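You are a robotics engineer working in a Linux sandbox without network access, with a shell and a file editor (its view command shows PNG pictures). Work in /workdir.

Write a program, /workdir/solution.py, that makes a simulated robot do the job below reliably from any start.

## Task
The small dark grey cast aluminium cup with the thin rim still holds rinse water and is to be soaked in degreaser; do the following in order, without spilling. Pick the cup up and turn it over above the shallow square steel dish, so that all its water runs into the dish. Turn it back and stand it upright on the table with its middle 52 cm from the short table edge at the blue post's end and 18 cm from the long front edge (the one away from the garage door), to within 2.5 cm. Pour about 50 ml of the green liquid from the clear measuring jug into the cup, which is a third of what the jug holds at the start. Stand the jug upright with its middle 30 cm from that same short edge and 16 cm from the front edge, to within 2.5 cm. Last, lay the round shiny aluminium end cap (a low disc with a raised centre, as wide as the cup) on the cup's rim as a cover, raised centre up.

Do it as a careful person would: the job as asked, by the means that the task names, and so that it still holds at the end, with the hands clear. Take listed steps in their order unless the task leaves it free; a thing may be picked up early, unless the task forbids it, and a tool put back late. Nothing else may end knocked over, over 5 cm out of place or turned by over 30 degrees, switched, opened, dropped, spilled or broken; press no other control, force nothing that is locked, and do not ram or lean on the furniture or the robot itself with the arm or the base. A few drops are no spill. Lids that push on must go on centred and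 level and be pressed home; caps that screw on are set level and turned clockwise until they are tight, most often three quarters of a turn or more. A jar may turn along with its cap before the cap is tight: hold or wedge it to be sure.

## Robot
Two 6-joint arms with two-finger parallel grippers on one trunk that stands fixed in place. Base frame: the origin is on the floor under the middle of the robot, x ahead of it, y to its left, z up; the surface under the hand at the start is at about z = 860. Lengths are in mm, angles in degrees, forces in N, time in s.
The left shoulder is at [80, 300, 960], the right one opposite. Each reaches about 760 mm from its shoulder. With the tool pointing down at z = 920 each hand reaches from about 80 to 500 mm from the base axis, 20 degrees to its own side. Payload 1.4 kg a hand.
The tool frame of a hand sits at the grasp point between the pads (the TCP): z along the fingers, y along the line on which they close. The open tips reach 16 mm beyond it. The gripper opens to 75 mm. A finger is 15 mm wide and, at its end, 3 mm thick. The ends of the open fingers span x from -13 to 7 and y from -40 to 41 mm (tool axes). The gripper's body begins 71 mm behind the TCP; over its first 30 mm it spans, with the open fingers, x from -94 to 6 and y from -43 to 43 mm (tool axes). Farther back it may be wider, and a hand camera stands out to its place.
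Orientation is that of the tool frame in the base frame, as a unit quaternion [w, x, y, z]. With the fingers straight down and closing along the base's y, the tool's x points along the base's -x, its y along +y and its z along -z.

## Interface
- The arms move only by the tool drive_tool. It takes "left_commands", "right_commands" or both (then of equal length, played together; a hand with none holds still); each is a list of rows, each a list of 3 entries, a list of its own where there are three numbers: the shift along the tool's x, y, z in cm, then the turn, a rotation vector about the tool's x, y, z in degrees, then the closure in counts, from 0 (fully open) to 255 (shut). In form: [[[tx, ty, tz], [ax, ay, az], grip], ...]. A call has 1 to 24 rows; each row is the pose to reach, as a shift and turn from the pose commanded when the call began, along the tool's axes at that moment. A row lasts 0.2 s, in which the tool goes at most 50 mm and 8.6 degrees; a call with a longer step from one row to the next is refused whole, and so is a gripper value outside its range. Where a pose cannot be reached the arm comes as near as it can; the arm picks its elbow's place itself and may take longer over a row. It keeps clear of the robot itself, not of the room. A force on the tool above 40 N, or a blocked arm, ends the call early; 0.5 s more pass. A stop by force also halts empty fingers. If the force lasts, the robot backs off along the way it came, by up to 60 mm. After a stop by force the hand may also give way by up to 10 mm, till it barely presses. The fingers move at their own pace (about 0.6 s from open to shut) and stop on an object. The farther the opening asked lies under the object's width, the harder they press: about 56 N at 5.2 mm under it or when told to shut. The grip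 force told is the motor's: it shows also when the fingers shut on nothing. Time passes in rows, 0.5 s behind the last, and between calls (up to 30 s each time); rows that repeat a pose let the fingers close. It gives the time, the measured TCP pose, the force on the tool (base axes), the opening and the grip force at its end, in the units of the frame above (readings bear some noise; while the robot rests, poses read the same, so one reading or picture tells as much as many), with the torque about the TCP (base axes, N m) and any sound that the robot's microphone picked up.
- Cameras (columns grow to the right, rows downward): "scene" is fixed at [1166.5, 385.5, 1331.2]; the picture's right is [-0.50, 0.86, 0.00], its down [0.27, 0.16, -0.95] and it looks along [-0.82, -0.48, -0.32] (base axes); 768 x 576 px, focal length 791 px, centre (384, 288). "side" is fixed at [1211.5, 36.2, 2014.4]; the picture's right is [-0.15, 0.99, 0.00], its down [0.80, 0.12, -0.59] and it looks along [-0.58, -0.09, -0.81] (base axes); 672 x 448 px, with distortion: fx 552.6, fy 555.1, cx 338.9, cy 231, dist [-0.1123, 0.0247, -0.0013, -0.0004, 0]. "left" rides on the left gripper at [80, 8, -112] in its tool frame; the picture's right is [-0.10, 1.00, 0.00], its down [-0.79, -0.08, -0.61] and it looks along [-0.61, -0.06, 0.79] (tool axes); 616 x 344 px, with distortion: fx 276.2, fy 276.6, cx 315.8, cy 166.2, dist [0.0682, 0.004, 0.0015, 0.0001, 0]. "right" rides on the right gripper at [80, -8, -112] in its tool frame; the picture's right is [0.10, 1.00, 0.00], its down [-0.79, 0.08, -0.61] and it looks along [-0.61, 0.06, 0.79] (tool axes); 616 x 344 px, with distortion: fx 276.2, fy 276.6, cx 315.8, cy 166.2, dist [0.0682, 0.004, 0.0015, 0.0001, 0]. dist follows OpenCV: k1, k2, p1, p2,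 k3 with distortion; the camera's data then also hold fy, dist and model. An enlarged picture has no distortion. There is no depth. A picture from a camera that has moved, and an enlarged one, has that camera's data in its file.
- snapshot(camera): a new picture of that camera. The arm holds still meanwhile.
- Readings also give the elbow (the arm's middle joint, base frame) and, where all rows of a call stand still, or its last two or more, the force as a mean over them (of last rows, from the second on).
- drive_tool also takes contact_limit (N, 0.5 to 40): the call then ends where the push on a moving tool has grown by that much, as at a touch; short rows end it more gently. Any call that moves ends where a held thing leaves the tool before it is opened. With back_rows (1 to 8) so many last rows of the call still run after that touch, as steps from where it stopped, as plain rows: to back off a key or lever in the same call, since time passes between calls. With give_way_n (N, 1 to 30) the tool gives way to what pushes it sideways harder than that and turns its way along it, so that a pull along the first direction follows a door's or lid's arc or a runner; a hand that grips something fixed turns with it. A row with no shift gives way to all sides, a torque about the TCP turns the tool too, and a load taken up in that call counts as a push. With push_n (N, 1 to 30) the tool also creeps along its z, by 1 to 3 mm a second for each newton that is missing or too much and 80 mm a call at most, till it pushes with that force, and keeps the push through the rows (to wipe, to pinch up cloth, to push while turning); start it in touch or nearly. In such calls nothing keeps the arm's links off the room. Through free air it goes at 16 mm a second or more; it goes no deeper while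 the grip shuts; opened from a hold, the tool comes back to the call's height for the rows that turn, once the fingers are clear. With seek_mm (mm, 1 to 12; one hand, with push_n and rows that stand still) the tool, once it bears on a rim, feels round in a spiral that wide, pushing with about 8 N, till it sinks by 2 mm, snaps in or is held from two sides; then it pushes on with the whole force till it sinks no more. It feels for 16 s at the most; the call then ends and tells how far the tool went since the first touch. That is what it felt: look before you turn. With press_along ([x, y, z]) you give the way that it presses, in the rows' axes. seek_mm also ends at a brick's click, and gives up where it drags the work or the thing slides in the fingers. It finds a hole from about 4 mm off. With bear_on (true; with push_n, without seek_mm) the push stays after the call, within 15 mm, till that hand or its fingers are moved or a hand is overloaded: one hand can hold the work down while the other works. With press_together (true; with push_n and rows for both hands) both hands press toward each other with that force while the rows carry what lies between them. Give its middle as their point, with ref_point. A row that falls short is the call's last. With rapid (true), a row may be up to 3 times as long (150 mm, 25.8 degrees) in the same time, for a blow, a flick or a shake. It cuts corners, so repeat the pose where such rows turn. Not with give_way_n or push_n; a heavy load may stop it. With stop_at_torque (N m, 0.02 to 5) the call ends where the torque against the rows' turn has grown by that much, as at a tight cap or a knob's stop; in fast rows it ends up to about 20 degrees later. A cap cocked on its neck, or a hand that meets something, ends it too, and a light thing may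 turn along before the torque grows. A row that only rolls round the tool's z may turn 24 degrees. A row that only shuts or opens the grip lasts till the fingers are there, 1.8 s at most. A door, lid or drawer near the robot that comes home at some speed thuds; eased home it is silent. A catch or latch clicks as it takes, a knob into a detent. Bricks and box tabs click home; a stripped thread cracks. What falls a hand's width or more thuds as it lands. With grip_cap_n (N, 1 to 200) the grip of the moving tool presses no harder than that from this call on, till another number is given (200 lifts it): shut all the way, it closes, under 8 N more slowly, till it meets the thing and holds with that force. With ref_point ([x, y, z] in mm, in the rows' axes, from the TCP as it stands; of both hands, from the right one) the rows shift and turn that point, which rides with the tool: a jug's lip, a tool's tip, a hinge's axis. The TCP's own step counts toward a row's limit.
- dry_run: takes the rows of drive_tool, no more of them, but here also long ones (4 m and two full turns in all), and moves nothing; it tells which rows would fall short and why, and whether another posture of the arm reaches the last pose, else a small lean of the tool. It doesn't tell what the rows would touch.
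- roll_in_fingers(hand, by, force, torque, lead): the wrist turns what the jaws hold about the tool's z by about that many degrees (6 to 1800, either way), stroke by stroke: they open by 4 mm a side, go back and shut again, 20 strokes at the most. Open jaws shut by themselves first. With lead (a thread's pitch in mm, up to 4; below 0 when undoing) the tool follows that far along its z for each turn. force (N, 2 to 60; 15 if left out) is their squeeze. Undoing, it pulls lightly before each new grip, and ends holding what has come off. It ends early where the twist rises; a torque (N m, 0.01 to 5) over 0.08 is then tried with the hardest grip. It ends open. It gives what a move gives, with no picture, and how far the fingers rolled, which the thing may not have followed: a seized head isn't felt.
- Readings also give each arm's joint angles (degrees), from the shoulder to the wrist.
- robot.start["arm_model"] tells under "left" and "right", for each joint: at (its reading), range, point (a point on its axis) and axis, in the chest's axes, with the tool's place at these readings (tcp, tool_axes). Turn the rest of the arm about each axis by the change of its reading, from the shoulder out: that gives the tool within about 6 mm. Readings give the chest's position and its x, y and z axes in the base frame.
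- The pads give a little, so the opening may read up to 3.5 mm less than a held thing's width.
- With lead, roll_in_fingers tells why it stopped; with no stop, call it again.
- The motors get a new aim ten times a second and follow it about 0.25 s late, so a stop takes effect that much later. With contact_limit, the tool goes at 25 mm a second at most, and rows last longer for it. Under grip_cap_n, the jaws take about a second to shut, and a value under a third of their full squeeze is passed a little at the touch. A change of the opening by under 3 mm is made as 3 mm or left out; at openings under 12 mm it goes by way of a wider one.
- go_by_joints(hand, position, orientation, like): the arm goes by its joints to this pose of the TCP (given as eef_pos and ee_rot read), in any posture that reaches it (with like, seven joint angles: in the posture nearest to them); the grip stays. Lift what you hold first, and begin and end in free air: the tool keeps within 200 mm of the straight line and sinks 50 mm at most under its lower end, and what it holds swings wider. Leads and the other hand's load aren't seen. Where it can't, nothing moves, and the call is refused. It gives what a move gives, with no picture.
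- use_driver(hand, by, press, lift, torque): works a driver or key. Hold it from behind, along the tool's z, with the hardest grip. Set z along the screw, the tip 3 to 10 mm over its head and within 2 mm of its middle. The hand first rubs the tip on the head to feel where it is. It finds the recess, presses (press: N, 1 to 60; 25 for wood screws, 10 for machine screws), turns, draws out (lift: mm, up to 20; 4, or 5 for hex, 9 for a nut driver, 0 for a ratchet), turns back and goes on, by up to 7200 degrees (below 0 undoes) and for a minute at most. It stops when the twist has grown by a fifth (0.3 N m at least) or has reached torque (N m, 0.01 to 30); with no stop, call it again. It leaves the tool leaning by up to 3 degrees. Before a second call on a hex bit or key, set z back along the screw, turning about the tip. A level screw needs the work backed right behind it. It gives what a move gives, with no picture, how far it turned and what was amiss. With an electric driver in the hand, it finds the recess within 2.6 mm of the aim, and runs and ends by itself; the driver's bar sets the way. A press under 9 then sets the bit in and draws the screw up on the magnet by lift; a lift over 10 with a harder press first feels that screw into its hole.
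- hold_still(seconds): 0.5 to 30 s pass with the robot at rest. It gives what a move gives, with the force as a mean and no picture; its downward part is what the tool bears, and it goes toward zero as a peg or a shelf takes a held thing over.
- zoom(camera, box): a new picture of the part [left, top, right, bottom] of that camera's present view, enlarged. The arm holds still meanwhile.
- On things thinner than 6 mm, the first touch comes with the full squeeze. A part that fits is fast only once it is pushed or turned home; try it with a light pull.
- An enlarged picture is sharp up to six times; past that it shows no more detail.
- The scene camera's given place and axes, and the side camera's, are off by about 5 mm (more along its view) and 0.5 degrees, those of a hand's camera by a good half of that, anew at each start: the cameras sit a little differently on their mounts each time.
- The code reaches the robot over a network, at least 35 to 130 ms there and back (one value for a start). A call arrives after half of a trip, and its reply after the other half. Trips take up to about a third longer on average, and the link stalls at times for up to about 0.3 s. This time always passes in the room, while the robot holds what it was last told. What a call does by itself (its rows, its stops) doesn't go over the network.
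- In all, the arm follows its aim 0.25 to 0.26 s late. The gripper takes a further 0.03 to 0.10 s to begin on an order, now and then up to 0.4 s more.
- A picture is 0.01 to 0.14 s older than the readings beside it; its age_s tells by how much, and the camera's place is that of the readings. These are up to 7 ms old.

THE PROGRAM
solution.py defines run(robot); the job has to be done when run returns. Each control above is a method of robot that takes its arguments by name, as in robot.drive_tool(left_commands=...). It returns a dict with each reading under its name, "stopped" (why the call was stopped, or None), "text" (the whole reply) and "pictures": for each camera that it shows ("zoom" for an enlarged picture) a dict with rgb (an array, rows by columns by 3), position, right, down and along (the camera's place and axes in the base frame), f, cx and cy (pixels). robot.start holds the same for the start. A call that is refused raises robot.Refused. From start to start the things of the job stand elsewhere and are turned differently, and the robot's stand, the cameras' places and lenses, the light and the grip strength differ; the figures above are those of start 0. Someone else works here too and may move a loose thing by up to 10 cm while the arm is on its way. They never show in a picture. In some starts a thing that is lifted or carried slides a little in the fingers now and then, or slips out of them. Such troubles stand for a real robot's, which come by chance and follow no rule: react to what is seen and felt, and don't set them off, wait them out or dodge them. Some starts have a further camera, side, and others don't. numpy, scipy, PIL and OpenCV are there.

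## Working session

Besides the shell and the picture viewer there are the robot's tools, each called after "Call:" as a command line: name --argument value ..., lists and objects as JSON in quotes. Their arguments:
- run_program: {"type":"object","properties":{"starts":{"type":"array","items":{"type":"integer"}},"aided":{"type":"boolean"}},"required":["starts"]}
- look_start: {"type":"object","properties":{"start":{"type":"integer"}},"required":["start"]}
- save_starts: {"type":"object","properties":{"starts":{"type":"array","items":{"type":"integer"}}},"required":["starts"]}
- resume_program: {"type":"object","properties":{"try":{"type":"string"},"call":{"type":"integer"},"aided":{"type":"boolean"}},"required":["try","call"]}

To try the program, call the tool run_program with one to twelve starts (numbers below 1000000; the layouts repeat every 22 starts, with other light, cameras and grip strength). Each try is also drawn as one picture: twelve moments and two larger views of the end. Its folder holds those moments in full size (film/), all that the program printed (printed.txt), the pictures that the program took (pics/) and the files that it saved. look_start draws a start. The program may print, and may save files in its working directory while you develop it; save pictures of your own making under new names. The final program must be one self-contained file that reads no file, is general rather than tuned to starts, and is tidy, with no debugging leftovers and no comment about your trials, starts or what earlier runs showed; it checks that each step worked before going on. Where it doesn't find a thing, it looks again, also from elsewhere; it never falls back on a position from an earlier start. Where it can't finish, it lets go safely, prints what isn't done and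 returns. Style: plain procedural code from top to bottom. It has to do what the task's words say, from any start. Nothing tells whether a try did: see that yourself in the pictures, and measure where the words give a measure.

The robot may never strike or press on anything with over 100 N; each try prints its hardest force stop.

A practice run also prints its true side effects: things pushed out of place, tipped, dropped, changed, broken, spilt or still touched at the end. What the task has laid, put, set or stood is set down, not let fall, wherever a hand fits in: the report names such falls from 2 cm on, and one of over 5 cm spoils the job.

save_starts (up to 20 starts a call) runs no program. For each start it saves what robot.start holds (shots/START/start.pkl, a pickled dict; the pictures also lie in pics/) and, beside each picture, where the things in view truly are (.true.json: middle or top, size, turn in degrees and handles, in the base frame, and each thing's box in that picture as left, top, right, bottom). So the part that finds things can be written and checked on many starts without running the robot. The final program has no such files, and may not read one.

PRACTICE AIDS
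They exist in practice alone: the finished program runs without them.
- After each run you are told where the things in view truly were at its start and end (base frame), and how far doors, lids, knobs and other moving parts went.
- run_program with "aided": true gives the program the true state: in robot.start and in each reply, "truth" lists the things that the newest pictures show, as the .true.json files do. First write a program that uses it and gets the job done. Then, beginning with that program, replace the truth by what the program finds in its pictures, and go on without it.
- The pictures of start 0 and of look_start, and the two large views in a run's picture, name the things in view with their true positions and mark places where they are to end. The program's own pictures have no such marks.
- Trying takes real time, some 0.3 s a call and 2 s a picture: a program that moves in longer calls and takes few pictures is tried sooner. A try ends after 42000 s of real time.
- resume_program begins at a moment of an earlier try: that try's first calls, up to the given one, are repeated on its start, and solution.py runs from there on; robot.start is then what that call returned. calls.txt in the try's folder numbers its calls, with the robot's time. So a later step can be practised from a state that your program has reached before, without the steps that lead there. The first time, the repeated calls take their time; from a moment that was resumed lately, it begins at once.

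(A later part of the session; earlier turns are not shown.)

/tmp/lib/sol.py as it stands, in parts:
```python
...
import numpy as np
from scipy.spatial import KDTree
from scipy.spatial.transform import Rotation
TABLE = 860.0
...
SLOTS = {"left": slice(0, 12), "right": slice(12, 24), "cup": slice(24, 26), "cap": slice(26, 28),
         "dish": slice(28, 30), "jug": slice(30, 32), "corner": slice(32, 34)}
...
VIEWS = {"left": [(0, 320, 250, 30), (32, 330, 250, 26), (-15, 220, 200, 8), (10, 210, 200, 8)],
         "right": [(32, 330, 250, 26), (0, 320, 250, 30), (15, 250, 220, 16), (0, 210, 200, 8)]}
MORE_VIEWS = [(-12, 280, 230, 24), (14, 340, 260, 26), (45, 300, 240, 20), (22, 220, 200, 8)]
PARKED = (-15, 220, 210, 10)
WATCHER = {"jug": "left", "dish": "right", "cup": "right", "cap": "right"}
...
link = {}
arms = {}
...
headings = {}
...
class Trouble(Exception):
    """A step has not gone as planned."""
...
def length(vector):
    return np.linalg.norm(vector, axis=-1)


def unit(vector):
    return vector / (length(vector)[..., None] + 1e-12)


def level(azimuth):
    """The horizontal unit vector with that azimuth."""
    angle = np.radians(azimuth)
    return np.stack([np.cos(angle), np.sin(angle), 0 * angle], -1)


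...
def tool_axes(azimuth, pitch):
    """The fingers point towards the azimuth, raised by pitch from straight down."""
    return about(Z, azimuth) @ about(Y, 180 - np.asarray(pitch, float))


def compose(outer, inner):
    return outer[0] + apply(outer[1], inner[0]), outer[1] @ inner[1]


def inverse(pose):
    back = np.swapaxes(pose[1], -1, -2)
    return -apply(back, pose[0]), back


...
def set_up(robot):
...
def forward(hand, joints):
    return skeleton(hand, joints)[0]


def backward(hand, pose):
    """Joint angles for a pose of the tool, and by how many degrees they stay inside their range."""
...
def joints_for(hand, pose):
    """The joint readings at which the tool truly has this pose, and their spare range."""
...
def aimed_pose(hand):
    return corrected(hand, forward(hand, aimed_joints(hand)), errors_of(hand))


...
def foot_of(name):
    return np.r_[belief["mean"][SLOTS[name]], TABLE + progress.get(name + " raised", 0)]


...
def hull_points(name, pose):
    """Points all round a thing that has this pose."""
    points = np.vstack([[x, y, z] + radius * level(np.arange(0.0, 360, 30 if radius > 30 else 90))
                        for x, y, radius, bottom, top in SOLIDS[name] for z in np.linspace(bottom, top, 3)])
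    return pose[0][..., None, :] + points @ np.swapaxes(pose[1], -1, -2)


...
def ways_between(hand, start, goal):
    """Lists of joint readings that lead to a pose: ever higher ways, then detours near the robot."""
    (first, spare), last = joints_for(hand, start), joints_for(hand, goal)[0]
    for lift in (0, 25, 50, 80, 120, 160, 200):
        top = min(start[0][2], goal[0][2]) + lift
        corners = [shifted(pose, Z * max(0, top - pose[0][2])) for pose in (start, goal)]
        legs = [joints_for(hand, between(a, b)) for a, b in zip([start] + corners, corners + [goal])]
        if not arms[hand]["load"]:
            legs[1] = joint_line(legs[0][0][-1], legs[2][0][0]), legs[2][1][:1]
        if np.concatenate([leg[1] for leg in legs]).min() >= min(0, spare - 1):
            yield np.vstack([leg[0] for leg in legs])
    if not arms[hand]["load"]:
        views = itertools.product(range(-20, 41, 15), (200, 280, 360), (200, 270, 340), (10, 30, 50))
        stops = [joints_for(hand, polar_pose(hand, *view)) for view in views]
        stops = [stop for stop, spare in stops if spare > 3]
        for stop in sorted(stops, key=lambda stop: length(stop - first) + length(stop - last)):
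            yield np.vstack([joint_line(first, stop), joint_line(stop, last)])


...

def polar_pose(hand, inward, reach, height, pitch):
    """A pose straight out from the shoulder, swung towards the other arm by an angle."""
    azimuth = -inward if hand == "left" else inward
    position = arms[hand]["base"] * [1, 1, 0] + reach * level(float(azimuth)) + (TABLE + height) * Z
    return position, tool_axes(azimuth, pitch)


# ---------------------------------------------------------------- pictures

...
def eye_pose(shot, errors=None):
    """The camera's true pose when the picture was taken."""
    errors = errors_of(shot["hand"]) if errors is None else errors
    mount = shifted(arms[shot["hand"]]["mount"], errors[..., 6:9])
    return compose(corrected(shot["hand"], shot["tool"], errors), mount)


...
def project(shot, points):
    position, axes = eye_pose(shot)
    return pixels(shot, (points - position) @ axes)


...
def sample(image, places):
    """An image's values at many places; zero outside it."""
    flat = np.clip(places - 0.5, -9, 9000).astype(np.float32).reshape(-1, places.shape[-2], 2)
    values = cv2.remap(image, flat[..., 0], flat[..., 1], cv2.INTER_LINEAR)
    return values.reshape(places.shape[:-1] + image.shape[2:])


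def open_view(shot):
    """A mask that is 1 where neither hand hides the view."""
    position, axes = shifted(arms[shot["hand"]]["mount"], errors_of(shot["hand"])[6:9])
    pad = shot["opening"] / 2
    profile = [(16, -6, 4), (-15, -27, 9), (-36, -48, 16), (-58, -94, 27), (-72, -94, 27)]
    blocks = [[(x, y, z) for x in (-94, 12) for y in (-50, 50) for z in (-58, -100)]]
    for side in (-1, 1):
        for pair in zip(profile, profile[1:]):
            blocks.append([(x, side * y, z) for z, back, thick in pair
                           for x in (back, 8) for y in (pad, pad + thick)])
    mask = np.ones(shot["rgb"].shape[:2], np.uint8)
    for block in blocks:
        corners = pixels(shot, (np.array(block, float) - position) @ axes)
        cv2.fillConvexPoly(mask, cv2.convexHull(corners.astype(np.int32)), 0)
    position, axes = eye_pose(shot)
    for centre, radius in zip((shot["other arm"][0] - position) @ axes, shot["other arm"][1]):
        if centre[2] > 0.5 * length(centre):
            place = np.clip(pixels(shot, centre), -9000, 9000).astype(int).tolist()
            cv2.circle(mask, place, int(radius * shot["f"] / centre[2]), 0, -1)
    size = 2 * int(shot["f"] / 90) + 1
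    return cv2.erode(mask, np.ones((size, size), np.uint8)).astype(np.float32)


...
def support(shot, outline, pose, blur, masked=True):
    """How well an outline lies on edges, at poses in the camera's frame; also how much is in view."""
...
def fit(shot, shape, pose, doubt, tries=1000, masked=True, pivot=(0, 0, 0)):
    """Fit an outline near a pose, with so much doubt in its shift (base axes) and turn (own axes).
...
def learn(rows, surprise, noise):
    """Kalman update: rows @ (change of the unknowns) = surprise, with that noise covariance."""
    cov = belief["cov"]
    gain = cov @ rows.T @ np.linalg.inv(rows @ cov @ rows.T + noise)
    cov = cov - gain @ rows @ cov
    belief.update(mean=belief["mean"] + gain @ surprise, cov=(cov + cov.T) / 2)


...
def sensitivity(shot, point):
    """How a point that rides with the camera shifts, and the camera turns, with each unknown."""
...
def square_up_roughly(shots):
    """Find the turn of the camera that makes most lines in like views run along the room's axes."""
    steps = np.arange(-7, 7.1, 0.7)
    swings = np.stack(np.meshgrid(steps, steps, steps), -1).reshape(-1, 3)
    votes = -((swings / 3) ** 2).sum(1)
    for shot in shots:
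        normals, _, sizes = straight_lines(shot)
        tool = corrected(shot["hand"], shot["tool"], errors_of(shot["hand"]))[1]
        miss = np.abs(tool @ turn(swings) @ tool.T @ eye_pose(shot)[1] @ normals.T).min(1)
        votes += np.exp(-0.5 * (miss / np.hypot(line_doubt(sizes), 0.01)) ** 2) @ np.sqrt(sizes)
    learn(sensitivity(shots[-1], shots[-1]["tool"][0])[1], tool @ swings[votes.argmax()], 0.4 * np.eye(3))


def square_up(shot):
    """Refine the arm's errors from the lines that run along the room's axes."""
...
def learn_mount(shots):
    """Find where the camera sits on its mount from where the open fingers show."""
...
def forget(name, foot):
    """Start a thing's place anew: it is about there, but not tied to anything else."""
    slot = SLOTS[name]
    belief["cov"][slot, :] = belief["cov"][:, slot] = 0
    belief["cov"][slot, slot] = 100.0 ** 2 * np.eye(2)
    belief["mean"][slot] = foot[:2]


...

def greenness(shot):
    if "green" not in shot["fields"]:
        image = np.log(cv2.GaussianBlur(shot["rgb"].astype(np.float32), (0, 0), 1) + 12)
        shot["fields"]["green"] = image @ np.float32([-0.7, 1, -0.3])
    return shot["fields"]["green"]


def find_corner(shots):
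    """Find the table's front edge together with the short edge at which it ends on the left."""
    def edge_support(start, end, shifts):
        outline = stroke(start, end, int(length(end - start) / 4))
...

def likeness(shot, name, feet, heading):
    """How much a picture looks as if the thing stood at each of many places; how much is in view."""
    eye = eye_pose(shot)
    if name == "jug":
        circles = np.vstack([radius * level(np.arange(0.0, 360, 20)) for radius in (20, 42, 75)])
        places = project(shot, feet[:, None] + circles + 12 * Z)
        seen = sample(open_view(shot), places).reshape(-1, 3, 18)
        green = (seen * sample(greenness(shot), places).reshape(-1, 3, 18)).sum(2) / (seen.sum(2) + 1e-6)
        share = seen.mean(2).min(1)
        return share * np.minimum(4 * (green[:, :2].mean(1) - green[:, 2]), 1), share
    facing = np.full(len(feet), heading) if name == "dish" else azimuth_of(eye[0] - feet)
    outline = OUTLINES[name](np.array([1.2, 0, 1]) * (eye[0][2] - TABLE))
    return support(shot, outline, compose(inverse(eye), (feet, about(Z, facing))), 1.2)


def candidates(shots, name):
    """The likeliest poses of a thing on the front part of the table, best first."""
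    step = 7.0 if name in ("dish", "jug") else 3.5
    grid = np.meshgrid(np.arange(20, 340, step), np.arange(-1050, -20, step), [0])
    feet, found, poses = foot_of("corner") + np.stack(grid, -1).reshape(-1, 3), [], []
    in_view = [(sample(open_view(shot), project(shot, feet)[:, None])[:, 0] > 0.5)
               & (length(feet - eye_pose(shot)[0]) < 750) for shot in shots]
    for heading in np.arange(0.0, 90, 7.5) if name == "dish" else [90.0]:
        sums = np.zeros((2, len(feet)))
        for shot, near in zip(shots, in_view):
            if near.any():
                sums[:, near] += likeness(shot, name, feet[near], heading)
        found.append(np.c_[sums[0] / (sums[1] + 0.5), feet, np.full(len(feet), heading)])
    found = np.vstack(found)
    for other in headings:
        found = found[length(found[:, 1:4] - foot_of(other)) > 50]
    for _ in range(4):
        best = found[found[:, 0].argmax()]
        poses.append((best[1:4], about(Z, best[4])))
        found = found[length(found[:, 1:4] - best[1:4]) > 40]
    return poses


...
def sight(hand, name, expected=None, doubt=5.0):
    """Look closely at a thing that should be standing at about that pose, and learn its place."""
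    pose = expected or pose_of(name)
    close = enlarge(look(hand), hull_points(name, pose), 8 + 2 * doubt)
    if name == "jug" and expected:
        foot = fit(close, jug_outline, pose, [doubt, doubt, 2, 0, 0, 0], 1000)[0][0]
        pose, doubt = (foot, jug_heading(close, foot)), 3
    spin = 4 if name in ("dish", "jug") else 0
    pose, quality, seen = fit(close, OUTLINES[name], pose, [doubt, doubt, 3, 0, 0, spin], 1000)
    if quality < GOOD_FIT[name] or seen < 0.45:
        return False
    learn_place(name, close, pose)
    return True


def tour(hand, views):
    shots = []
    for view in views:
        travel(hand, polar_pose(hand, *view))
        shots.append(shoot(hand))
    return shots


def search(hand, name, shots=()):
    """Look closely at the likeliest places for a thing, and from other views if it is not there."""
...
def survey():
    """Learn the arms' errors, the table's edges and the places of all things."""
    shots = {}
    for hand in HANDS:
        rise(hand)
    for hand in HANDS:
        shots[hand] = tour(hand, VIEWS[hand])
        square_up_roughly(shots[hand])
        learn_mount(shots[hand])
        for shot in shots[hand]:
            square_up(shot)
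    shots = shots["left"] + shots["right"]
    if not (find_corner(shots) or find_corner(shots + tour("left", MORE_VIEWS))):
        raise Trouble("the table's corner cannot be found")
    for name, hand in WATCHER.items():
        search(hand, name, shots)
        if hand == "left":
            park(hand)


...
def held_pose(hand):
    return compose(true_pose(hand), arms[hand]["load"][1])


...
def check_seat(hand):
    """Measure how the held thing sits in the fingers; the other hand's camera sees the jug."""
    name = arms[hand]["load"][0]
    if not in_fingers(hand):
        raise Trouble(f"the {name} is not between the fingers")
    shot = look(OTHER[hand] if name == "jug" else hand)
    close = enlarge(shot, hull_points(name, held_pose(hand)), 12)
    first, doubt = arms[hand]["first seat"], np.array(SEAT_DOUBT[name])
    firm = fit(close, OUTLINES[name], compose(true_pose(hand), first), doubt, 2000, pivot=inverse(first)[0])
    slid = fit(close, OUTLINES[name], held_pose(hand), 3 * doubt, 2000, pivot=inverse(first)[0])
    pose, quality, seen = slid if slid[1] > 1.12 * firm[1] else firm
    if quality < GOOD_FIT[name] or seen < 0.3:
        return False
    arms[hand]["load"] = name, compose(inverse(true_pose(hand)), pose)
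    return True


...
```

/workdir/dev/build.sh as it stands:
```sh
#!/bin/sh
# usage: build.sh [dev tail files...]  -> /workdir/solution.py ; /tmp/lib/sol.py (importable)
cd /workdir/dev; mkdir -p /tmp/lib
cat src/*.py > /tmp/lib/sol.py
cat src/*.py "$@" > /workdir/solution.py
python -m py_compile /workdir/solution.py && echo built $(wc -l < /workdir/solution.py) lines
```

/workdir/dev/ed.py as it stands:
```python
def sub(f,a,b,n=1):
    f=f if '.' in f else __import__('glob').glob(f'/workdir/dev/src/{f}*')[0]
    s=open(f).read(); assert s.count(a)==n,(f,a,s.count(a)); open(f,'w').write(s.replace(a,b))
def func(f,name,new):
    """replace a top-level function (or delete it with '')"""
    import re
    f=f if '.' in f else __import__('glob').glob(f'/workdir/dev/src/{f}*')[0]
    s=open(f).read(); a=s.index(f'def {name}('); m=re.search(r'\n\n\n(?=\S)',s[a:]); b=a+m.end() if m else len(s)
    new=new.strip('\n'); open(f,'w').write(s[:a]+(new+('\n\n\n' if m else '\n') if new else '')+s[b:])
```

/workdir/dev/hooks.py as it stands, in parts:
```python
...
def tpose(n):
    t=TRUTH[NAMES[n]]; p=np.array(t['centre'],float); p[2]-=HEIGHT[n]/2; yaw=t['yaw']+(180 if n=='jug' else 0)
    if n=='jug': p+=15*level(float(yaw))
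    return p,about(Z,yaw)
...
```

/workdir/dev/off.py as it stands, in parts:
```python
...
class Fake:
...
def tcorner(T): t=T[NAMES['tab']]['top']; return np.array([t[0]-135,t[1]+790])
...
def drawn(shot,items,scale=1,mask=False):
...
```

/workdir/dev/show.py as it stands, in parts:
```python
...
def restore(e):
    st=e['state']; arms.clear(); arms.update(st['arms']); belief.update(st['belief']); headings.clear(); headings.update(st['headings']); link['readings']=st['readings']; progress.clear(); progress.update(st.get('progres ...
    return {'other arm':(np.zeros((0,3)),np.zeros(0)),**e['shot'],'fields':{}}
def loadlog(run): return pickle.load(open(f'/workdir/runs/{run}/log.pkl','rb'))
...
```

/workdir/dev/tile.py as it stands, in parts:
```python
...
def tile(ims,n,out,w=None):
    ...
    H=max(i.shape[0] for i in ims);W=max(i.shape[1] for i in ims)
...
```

View /tmp/a.png

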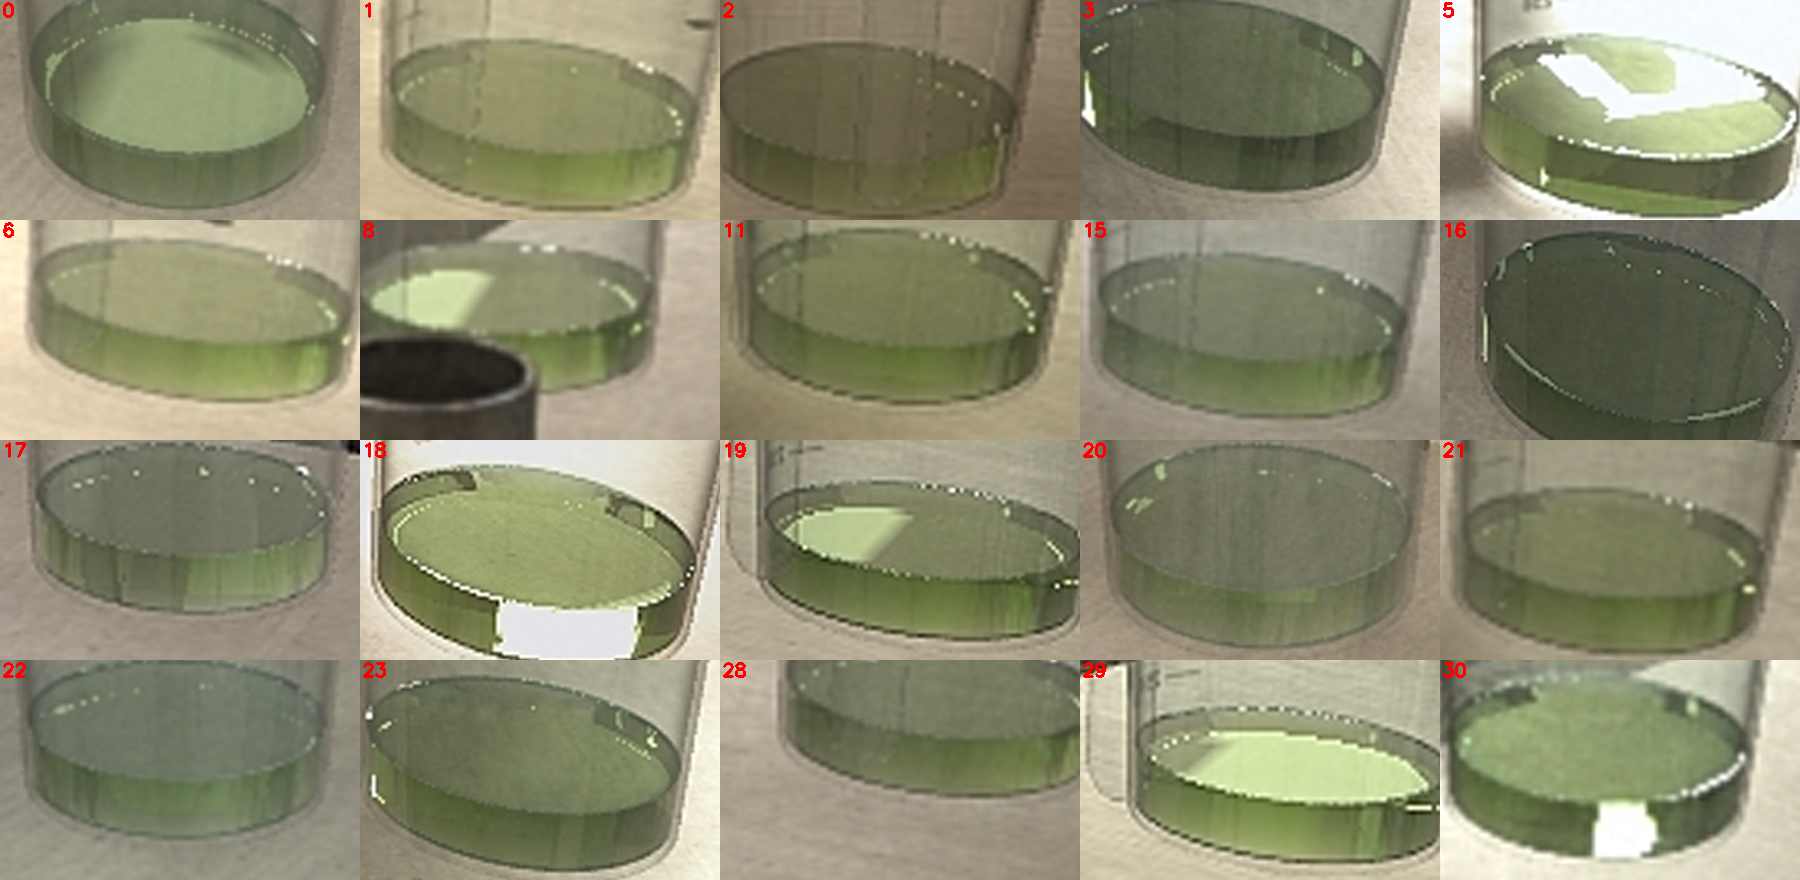

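```bash
cd /workdir/dev && python - <<'EOF'
from show import *
for run,h,g in (('013_start0','left',PARKED),('013_start1','left',PARKED),('013_start7','left',PARKED),('013_start12','right',None)):
    D=loadlog(run); L=D['log']; e=L[-1] if run!='013_start7' else L[11]; k=restore(e); link['readings']=dict(link['readings'])
    print(run,[x['tag'] for x in L[-4:]],link['readings'][h+'_joint angles'],arms[h]['range'].T)
    s=aimed_pose(h)
    for gg in [g] if g else VIEWS[h]+MORE_VIEWS:
        j=next(ways_between(h,s,polar_pose(h,*gg))); print(gg,j[0],j[-1],forward(h,j[::len(j)//4])[0].round().tolist() if g else '', backward(h,forward(h,j))[1].min())
print(D['start']['arm_model']['left']['range'])
EOF
ls ../runs/013_start0/film
```

```text
013_start0 ['survey/tour/shoot', 'survey/tour/shoot', 'sight/look/shoot', 'sight/enlarge/shoot'] [20.5, 20.7, 0.0, 60.3, 75.8, 91.1, 0.9] [[-148.  -88.    2.  -88.  -88. -118.]
 [ 173.  118.  175.   88.   88.  118.]]
(-15, 220, 210, 10) [-20.72  21.41  59.44  75.39   1.44  -0.99] [14.02 -5.12 87.88 89.5   1.13 -1.07] [[440.0, 160.0, 1066.0], [413.0, 235.0, 1096.0], [370.0, 296.0, 1118.0], [326.0, 334.0, 1110.0]] -1.4961196639292211
013_start1 ['sight/look/shoot', 'sight/enlarge/shoot', 'sight/look/shoot', 'sight/enlarge/shoot'] [-3.9, 15.1, 0.0, 68.0, 75.0, 92.4, 3.7] [[-148.  -88.    2.  -88.  -88. -118.]
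 [ 173.  118.  175.   88.   88.  118.]]
(-15, 220, 210, 10) [ 3.75 15.36 68.05 74.93  2.59 -3.58] [13.42 -3.23 86.47 91.11  1.88 -3.32] [[433.0, 329.0, 1063.0], [400.0, 327.0, 1089.0], [365.0, 325.0, 1112.0], [335.0, 329.0, 1115.0], [293.0, 349.0, 1080.0]] -3.105312072906827
013_start7 ['check_seat/look/shoot', 'check_seat/enlarge/shoot', 'sight/look/shoot', 'sight/enlarge/shoot'] [-1.6, -1.1, 0.0, 85.6, 67.3, 92.2, 1.1] [[-148.  -88.    2.  -88.  -88. -118.]
 [ 173.  118.  175.   88.   88.  118.]]
(-15, 220, 210, 10) [ 1.45 -1.87 86.33 67.02  2.33 -1.06] [14.81 -9.63 91.12 85.97  1.39  0.66] [[385.0, 314.0, 1075.0], [368.0, 325.0, 1074.0], [333.0, 342.0, 1072.0], [297.0, 354.0, 1071.0], [270.0, 360.0, 1072.0]] 2.028208087348787
013_start12 ['sight/enlarge/shoot', 'search/tour/shoot', 'search/tour/shoot', 'search/tour/shoot'] [43.8, 6.4, 0.0, 68.5, 87.1, 90.3, 0.8] [[-148.  -88.    2.  -88.  -88. -118.]
 [ 173.  118.  175.   88.   88.  118.]]
(32, 330, 250, 26) [44.14  5.84 68.75 87.11 -0.43  0.9 ] [31.44  7.82 65.35 82.55 -0.48  1.21]  0.8880387381540231
(0, 320, 250, 30) [44.14  5.84 68.75 87.11 -0.43  0.9 ] [ 0.21  1.27 73.85 76.59 -0.83  1.89]  0.8880387381540231
(15, 250, 220, 16) [44.14  5.84 68.75 87.11 -0.43  0.9 ] [14.81 -3.14 82.47 86.37 -0.67  1.52]  0.8880387381540231
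(0, 210, 200, 8) [44.14  5.84 68.75 87.11 -0.43  0.9 ] [ 0.26 -6.07 89.81 89.96 -0.76  1.96]  -1.9621244759418914
(-12, 280, 230, 24) [44.14  5.84 68.75 87.11 -0.43  0.9 ] [-11.44  -3.56  81.78  79.48  -0.95   2.22]  0.8880387381540231
(14, 340, 260, 26) [44.14  5.84 68.75 87.11 -0.43  0.9 ] [13.87 12.02 57.55 86.13 -0.67  1.59]  0.8880387381540231
(45, 300, 240, 20) [44.14  5.84 68.75 87.11 -0.43  0.9 ] [44.14  5.84 68.75 87.11 -0.43  0.9 ]  0.8880387381540231
(22, 220, 200, 8) [44.14  5.84 68.75 87.11 -0.43  0.9 ] [21.6  -3.98 87.94 89.75 -0.67  1.31]  -1.7489152392123515
[[-148.0, 173.0], [-88.0, 118.0], [0.0, 0.0], [2.0, 175.0], [-88.0, 88.0], [2.0, 178.0], [-118.0, 118.0]]
00_0s.png
01_6s.png
02_6s.png
03_12s.png
04_12s.png
05_17s.png
06_17s.png
07_23s.png
08_23s.png
09_31s.png
10_31s.png
11_31s.png
```

```bash
cd /workdir/dev && grep fit ../runs/013_start12/dev.txt | cut -c1-140; python - <<'EOF'
from show import *
D=loadlog('013_start12'); L=D['log']; ims=[]
shots=[restore(L[i]) for i in range(8)]; restore(L[16]); headings.pop('cap',None)
tp=tpose(D['truth'],'cap')
for k in shots+[restore(L[i]) for i in (24,25,26)]:
    restore(L[16]); print(likeness(k,'cap',tp[0][None]+np.array([[0,0,0],[4,0,0],[0,-4,0],[4,-4,0]]),0), fit(k,cap_outline,tp,[8,8,0.1,0,0,0]))
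    ims.append(drawn(k,[(cap_outline,tp)])[::-1,::-1].copy())
tile(ims[:9],3,'/tmp/a.png',616)
EOF
```

```text
[10 13.1]  fit 0 finger at [378.2, 301.9, 1110.2] moved [-6.6, 2.7, 2.8] [0.0, 0.0, 0.0] q 0.69 seen 1.00
[18 21.6]  fit 4 finger at [339.5, -122.8, 1110.1] moved [-0.1, 1.6, 1.5] [0.0, 0.0, 0.0] q 0.79 seen 1.00
[21 25.2]  fit 9 jug at [535.3, 536.2, 861.0] moved [17.3, -5.8, 1.0] [0.0, 0.0, 0.0] q 0.06 seen 0.96
[21 25.2]  fit 9 jug at [536.4, 536.9, 860.7] moved [1.0, 0.7, -0.3] [-0.0, -0.0, -0.7] q 0.17 seen 1.00
[24 28.7]  fit 11 jug at [689.7, 266.7, 862.0] moved [-3.3, -2.3, 2.0] [0.0, 0.0, 0.0] q 0.45 seen 0.97
[24 28.7]  fit 11 jug at [689.6, 266.7, 862.1] moved [-0.1, 0.0, 0.1] [0.0, 0.0, 0.1] q 0.45 seen 0.97
[28 37.0]  fit 13 dish at [619.3, -199.1, 872.8] moved [-17.7, 0.9, 12.8] [-0.0, 0.0, 0.0] q 0.84 seen 1.00
[31 40.8]  fit 15 cup at [573.7, -16.4, 862.0] moved [-3.8, 1.6, 2.0] [0.0, 0.0, 0.0] q 0.77 seen 1.00
[34 47.8]  fit 17 cap at [761.7, -354.5, 864.3] moved [2.2, 6.5, 4.3] [0.0, 0.0, 0.0] q 0.17 seen 1.00
[38 55.5]  fit 19 cap at [744.8, -426.3, 858.8] moved [16.8, 1.2, -1.2] [0.0, 0.0, 0.0] q 0.16 seen 1.00
[41 58.8]  fit 21 cap at [590.5, -236.6, 857.5] moved [2.5, -1.6, -2.5] [0.0, 0.0, 0.0] q 0.16 seen 1.00
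[44 64.0]  fit 23 cap at [747.8, 105.7, 858.3] moved [5.8, 8.2, -1.7] [0.0, 0.0, 0.0] q 0.12 seen 1.00
(array([0.09, 0.22, 0.07, 0.19]), array([1., 1., 1., 1.], dtype=float32)) ((array([697.3 , -52.41, 860.  ]), array([[ 0.,  1.,  0.],
       [-1.,  0.,  0.],
       [ 0.,  0.,  1.]])), np.float64(0.32858503718562343), np.float32(1.0))
(array([0.1 , 0.08, 0.14, 0.15]), array([1., 1., 1., 1.], dtype=float32)) ((array([693.56, -60.55, 859.99]), array([[ 0.,  1.,  0.],
       [-1.,  0.,  0.],
       [ 0.,  0.,  1.]])), np.float64(0.24771655890092706), np.float32(1.0))
(array([0.13, 0.19, 0.05, 0.06]), array([1., 1., 1., 1.], dtype=float32)) ((array([690.96, -44.81, 860.02]), array([[ 0.,  1.,  0.],
       [-1.,  0.,  0.],
       [ 0.,  0.,  1.]])), np.float64(0.28237021923629935), np.float32(1.0))
(array([0., 0., 0., 0.]), array([0., 0., 0., 0.], dtype=float32)) ((array([690., -50., 860.]), array([[ 0.,  1.,  0.],
       [-1.,  0.,  0.],
       [ 0.,  0.,  1.]])), np.float64(0.0), np.float32(0.0))
(array([0.19, 0.09, 0.16, 0.  ]), array([0.61, 0.57, 0.62, 0.56], dtype=float32)) ((array([680.61, -53.05, 860.  ]), array([[ 0.,  1.,  0.],
       [-1.,  0.,  0.],
       [ 0.,  0.,  1.]])), np.float64(0.4075061223677592), np.float32(0.6977206))
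(array([0.12, 0.1 , 0.14, 0.07]), array([1., 1., 1., 1.], dtype=float32)) ((array([679.49, -61.49, 860.  ]), array([[ 0.,  1.,  0.],
       [-1.,  0.,  0.],
       [ 0.,  0.,  1.]])), np.float64(0.5820656642516535), np.float32(1.0))
(array([-0.  , -0.02,  0.  , -0.03]), array([1., 1., 1., 1.], dtype=float32)) ((array([675.85, -59.13, 860.  ]), array([[ 0.,  1.,  0.],
       [-1.,  0.,  0.],
       [ 0.,  0.,  1.]])), np.float64(0.37999534813162544), np.float32(1.0))
(array([0., 0., 0., 0.]), array([0., 0., 0., 0.], dtype=float32)) ((array([690., -50., 860.]), array([[ 0.,  1.,  0.],
       [-1.,  0.,  0.],
       [ 0.,  0.,  1.]])), np.float64(0.0), np.float32(0.0))
(array([0.14, 0.09, 0.1 , 0.13]), array([1., 1., 1., 1.], dtype=float32)) ((array([675.41, -64.65, 860.01]), array([[ 0.,  1.,  0.],
       [-1.,  0.,  0.],
       [ 0.,  0.,  1.]])), np.float64(0.6177838276495633), np.float32(1.0))
(array([0.12, 0.05, 0.13, 0.02]), array([1., 1., 1., 1.], dtype=float32)) ((array([681.32, -56.92, 860.  ]), array([[ 0.,  1.,  0.],
       [-1.,  0.,  0.],
       [ 0.,  0.,  1.]])), np.float64(0.4681299850761973), np.float32(1.0))
(array([0.26, 0.18, 0.29, 0.17]), array([1., 1., 1., 1.], dtype=float32)) ((array([683.1 , -52.76, 859.99]), array([[ 0.,  1.,  0.],
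       [-1.,  0.,  0.],
       [ 0.,  0.,  1.]])), np.float64(0.4907966179417177), np.float32(1.0))
```

View /tmp/a.png

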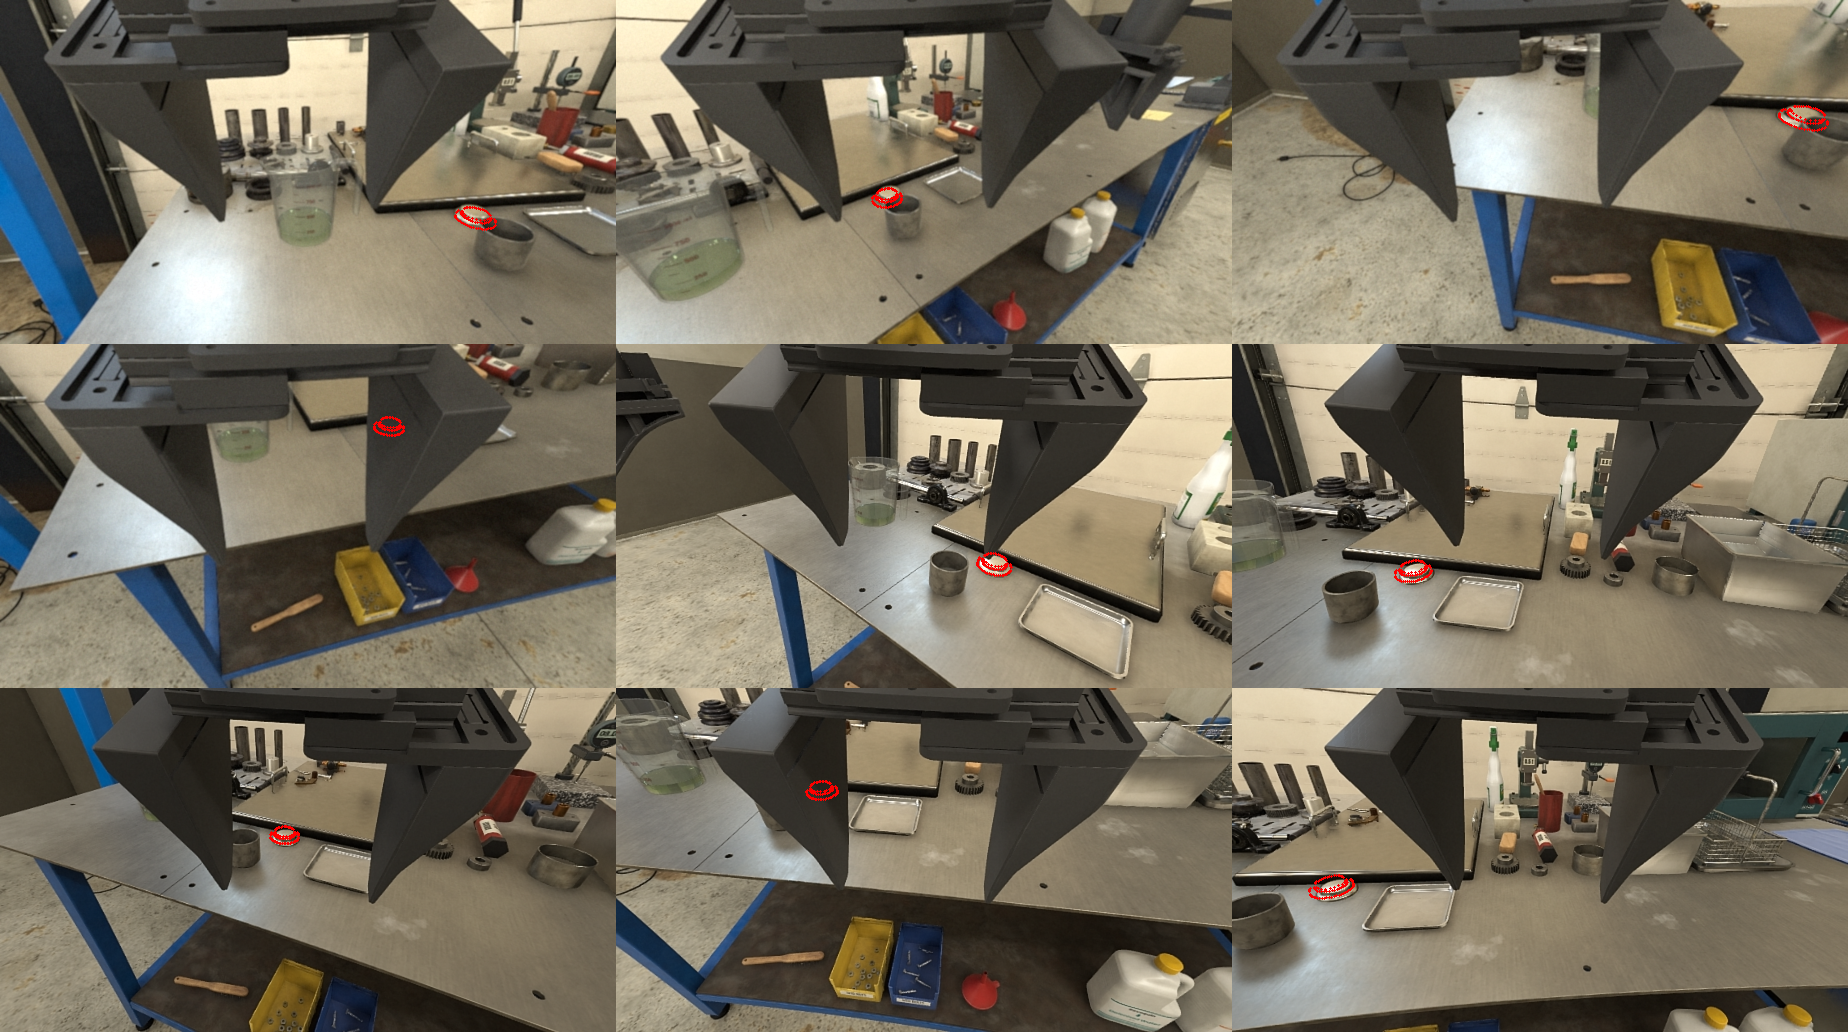

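```bash
cd /workdir/dev && python - <<'EOF'
from ed import *
func('20','polar_pose','''
def polar_pose(hand, inward, reach, height, pitch):
    """A pose straight out from the shoulder, swung inwards, and pitched more if the wrist needs it."""
    azimuth = -inward if hand == "left" else inward
    position = arms[hand]["base"] * [1, 1, 0] + reach * level(float(azimuth)) + (TABLE + height) * Z
    axes = tool_axes(azimuth, pitch + np.arange(0.0, 40))
    return position, axes[(joints_for(hand, (position, axes))[1] > 4).argmax()]
''')
sub('20','''        stops = [joints_for(hand, polar_pose(hand, *view)) for view in views]
        stops = [stop for stop, spare in stops if spare > 3]
''','''        stops = [joints_for(hand, polar_pose(hand, *view))[0] for view in views]
''')
sub('20','''    (first, spare), last = joints_for(hand, start), joints_for(hand, goal)[0]
''','''    (first, spare), (last, last_spare) = joints_for(hand, start), joints_for(hand, goal)
''')
sub('20','''    if not arms[hand]["load"]:
        views''','''    if last_spare > 0 and not arms[hand]["load"]:
        views''')
sub('30','''    size = 2 * int(shot["f"] / 90) + 1''','''    for points in shot.get("screens", ()):
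        cv2.fillConvexPoly(mask, cv2.convexHull(project(shot, points).astype(np.int32)), 0)
    size = 2 * int(shot["f"] / 90) + 1''')
sub('40','''    if name == "jug" and expected:''','''    close["screens"] = [hull_points(arm["load"][0], held_pose(side)) for side, arm in arms.items()
                        if arm["load"] and arm["load"][0] != "jug"]
    if name == "jug" and expected:''')
sub('40','seen < 0.45','seen < 0.3')
func('40','greenness','''
def greenness(shot):
    if "green" not in shot["fields"]:
        image = np.log(cv2.GaussianBlur(shot["rgb"].astype(np.float32), (0, 0), 1) + 12)
        tint = image - image[..., 1:2]
        tint -= np.median(tint, axis=(0, 1))
        shot["fields"]["green"] = -np.maximum(tint[..., 0], 0.5 * tint[..., 0] + 0.5 * tint[..., 2] + 0 * tint[..., 2]
                                              ).clip(tint[..., 2] - 0.1, None)
    return shot["fields"]["green"]
''')
func('40','greenness','''
def greenness(shot):
    if "green" not in shot["fields"]:
        image = np.log(cv2.GaussianBlur(shot["rgb"].astype(np.float32), (0, 0), 1) + 12)
        tint = image[..., 1:2] - image[..., ::2]
        red, blue = np.moveaxis(tint - np.median(tint, axis=(0, 1)), -1, 0)
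        shot["fields"]["green"] = np.minimum(0.7 * red + 0.3 * blue, blue + 0.15)
    return shot["fields"]["green"]
''')
sub('40','''def likeness(''','''def learn_edge(shot, across, along):
    """Take in where one of the two table edges shows in a picture."""
    eye = eye_pose(shot)
    points = foot_of("corner") + np.arange(0.0, 1000, 4)[:, None] * along
    points = points[(sample(open_view(shot), project(shot, points)) > 0.5) & (length(points - eye[0]) < 550)]
    if len(points) < 25:
        return
    shifts = np.arange(-25, 25, 0.5)[:, None] * across
    marks = support(shot, np.c_[points, 0 * points + along], compose(inverse(eye), (shifts, np.eye(3))), 0.8)[0]
    if marks.max() < 0.35:
        return
    normal = unit(np.cross(points.mean(0) - eye[0], along))
    row = normal @ sensitivity(shot, points.mean(0))[0]
    row[SLOTS["corner"]] = -normal[:2]
    learn(row[None], [-normal @ shifts[marks.argmax()]], 4.0 ** 2 * np.eye(1))


def likeness(''')
sub('40','''    for name, hand in WATCHER.items():
        search(hand, name, shots)''','''    for shot in shots:
        learn_edge(shot, X, -Y)
        learn_edge(shot, Y, X)
    for name, hand in WATCHER.items():
        search(hand, name, shots)''')
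sub('40','''    if not (find_corner(shots) or find_corner(shots + tour("left", MORE_VIEWS))):
        raise Trouble("the table's corner cannot be found")
''','''    if not find_corner(shots):
        shots += tour("left", MORE_VIEWS)
        if not find_corner(shots):
            raise Trouble("the table's corner cannot be found")
''')
sub('40','''            if near.any():
                sums[:, near] += likeness(shot, name, feet[near], heading)
''','''            marks = np.zeros((2, len(feet)))
            if near.any():
                marks[:, near] = likeness(shot, name, feet[near], heading)
            marks = marks.reshape(2, *grid[0].shape[:2])
            sums += (0.8 * maximum_filter(marks, (1, slip, slip)) + 0.2 * marks).reshape(2, -1)
''')
sub('40','''    step = 7.0 if name in ("dish", "jug") else 3.5''','''    step, slip = (7.0, 3) if name in ("dish", "jug") else (3.5, 5)''')
sub('10','from scipy.spatial import KDTree','from scipy.ndimage import maximum_filter\nfrom scipy.spatial import KDTree')
EOF
./build.sh; cat > t_sv.py <<'EOF'
"""offline survey replay on logged runs"""
from show import *
for run in sys.argv[1:]:
    D=loadlog(run); L=D['log']; T=D['truth']
    T=L[8]['state']['truth'] if len(L[8]['state']['truth'])>4 else T
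    shots=[restore(L[i]) for i in range(8)]; set_up(Fake(D['start']))
    for h,ks in (('left',shots[:4]),('right',shots[4:])):
        square_up_roughly(ks); learn_mount(ks); [square_up(k) for k in ks]
    ok=find_corner(shots); o=f"{run} c0 {(foot_of('corner')[:2]-tcorner(T)).round()}"
    for k in shots: learn_edge(k,X,-Y); learn_edge(k,Y,X)
    o+=f" c1 {(foot_of('corner')[:2]-tcorner(T)).round()}"
    for n in WATCHER:
        tp=tpose(T,n); c=candidates(shots,n); r=[i for i,p in enumerate(c) if length(p[0]-tp[0])<30]
        o+=f" | {n} #{r[0]} {(c[r[0]][0]-tp[0])[:2].round()}" if r else f' | {n} MISS'
        if r: forget(n,c[r[0]][0]); headings[n]=0
    print(o)
EOF
python t_sv.py 013_start0 013_start1 013_start6 013_start7 013_start12 013_start16 012_start0 012_start3 012_start6
```

```text
built 1352 lines
013_start0 c0 [ 1. -7.] c1 [ 3. -6.] | jug #1 [10. -2.] | dish #0 [-11.   6.] | cup #0 [6. 1.] | cap #0 [ 4. -2.]
013_start1 c0 [-1. -8.] c1 [ 0. -8.] | jug #0 [10. -3.] | dish #0 [-7.  1.] | cup #0 [2. 0.] | cap #0 [ 4. -4.]
013_start6 c0 [  3. -11.] c1 [ 3. -6.] | jug #1 [ 0. -4.] | dish #0 [-2. -3.] | cup #0 [ 5. -1.] | cap #0 [4. 1.]
013_start7 c0 [ 5. -2.] c1 [ 5. -7.] | jug #1 [ 8. -5.] | dish #0 [-0. -1.] | cup #0 [9. 0.] | cap #0 [6. 1.]
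013_start12 c0 [ 2. -7.] c1 [ 2. -8.] | jug #2 [  3. -10.] | dish #0 [-7. -4.] | cup #0 [ 4. -0.] | cap #0 [ 3. -1.]
013_start16 c0 [ 5. -6.] c1 [ 6. -5.] | jug #2 [ 9. -5.] | dish #0 [-3.  1.] | cup #0 [ 6. -2.] | cap #0 [ 9. -1.]
012_start0 c0 [ 2. -6.] c1 [ 4. -5.] | jug #1 [11. -1.] | dish #0 [-10.   7.] | cup #0 [6. 1.] | cap #0 [ 5. -1.]
012_start3 c0 [ 3. -6.] c1 [ 4. -5.] | jug #0 [9. 3.] | dish #0 [-3.  2.] | cup #0 [ 5. -2.] | cap #0 [ 5. -1.]
012_start6 c0 [  2. -12.] c1 [ 2. -7.] | jug #2 [-1. -5.] | dish #0 [-3. -4.] | cup #0 [ 4. -1.] | cap #0 [3. 1.]
```

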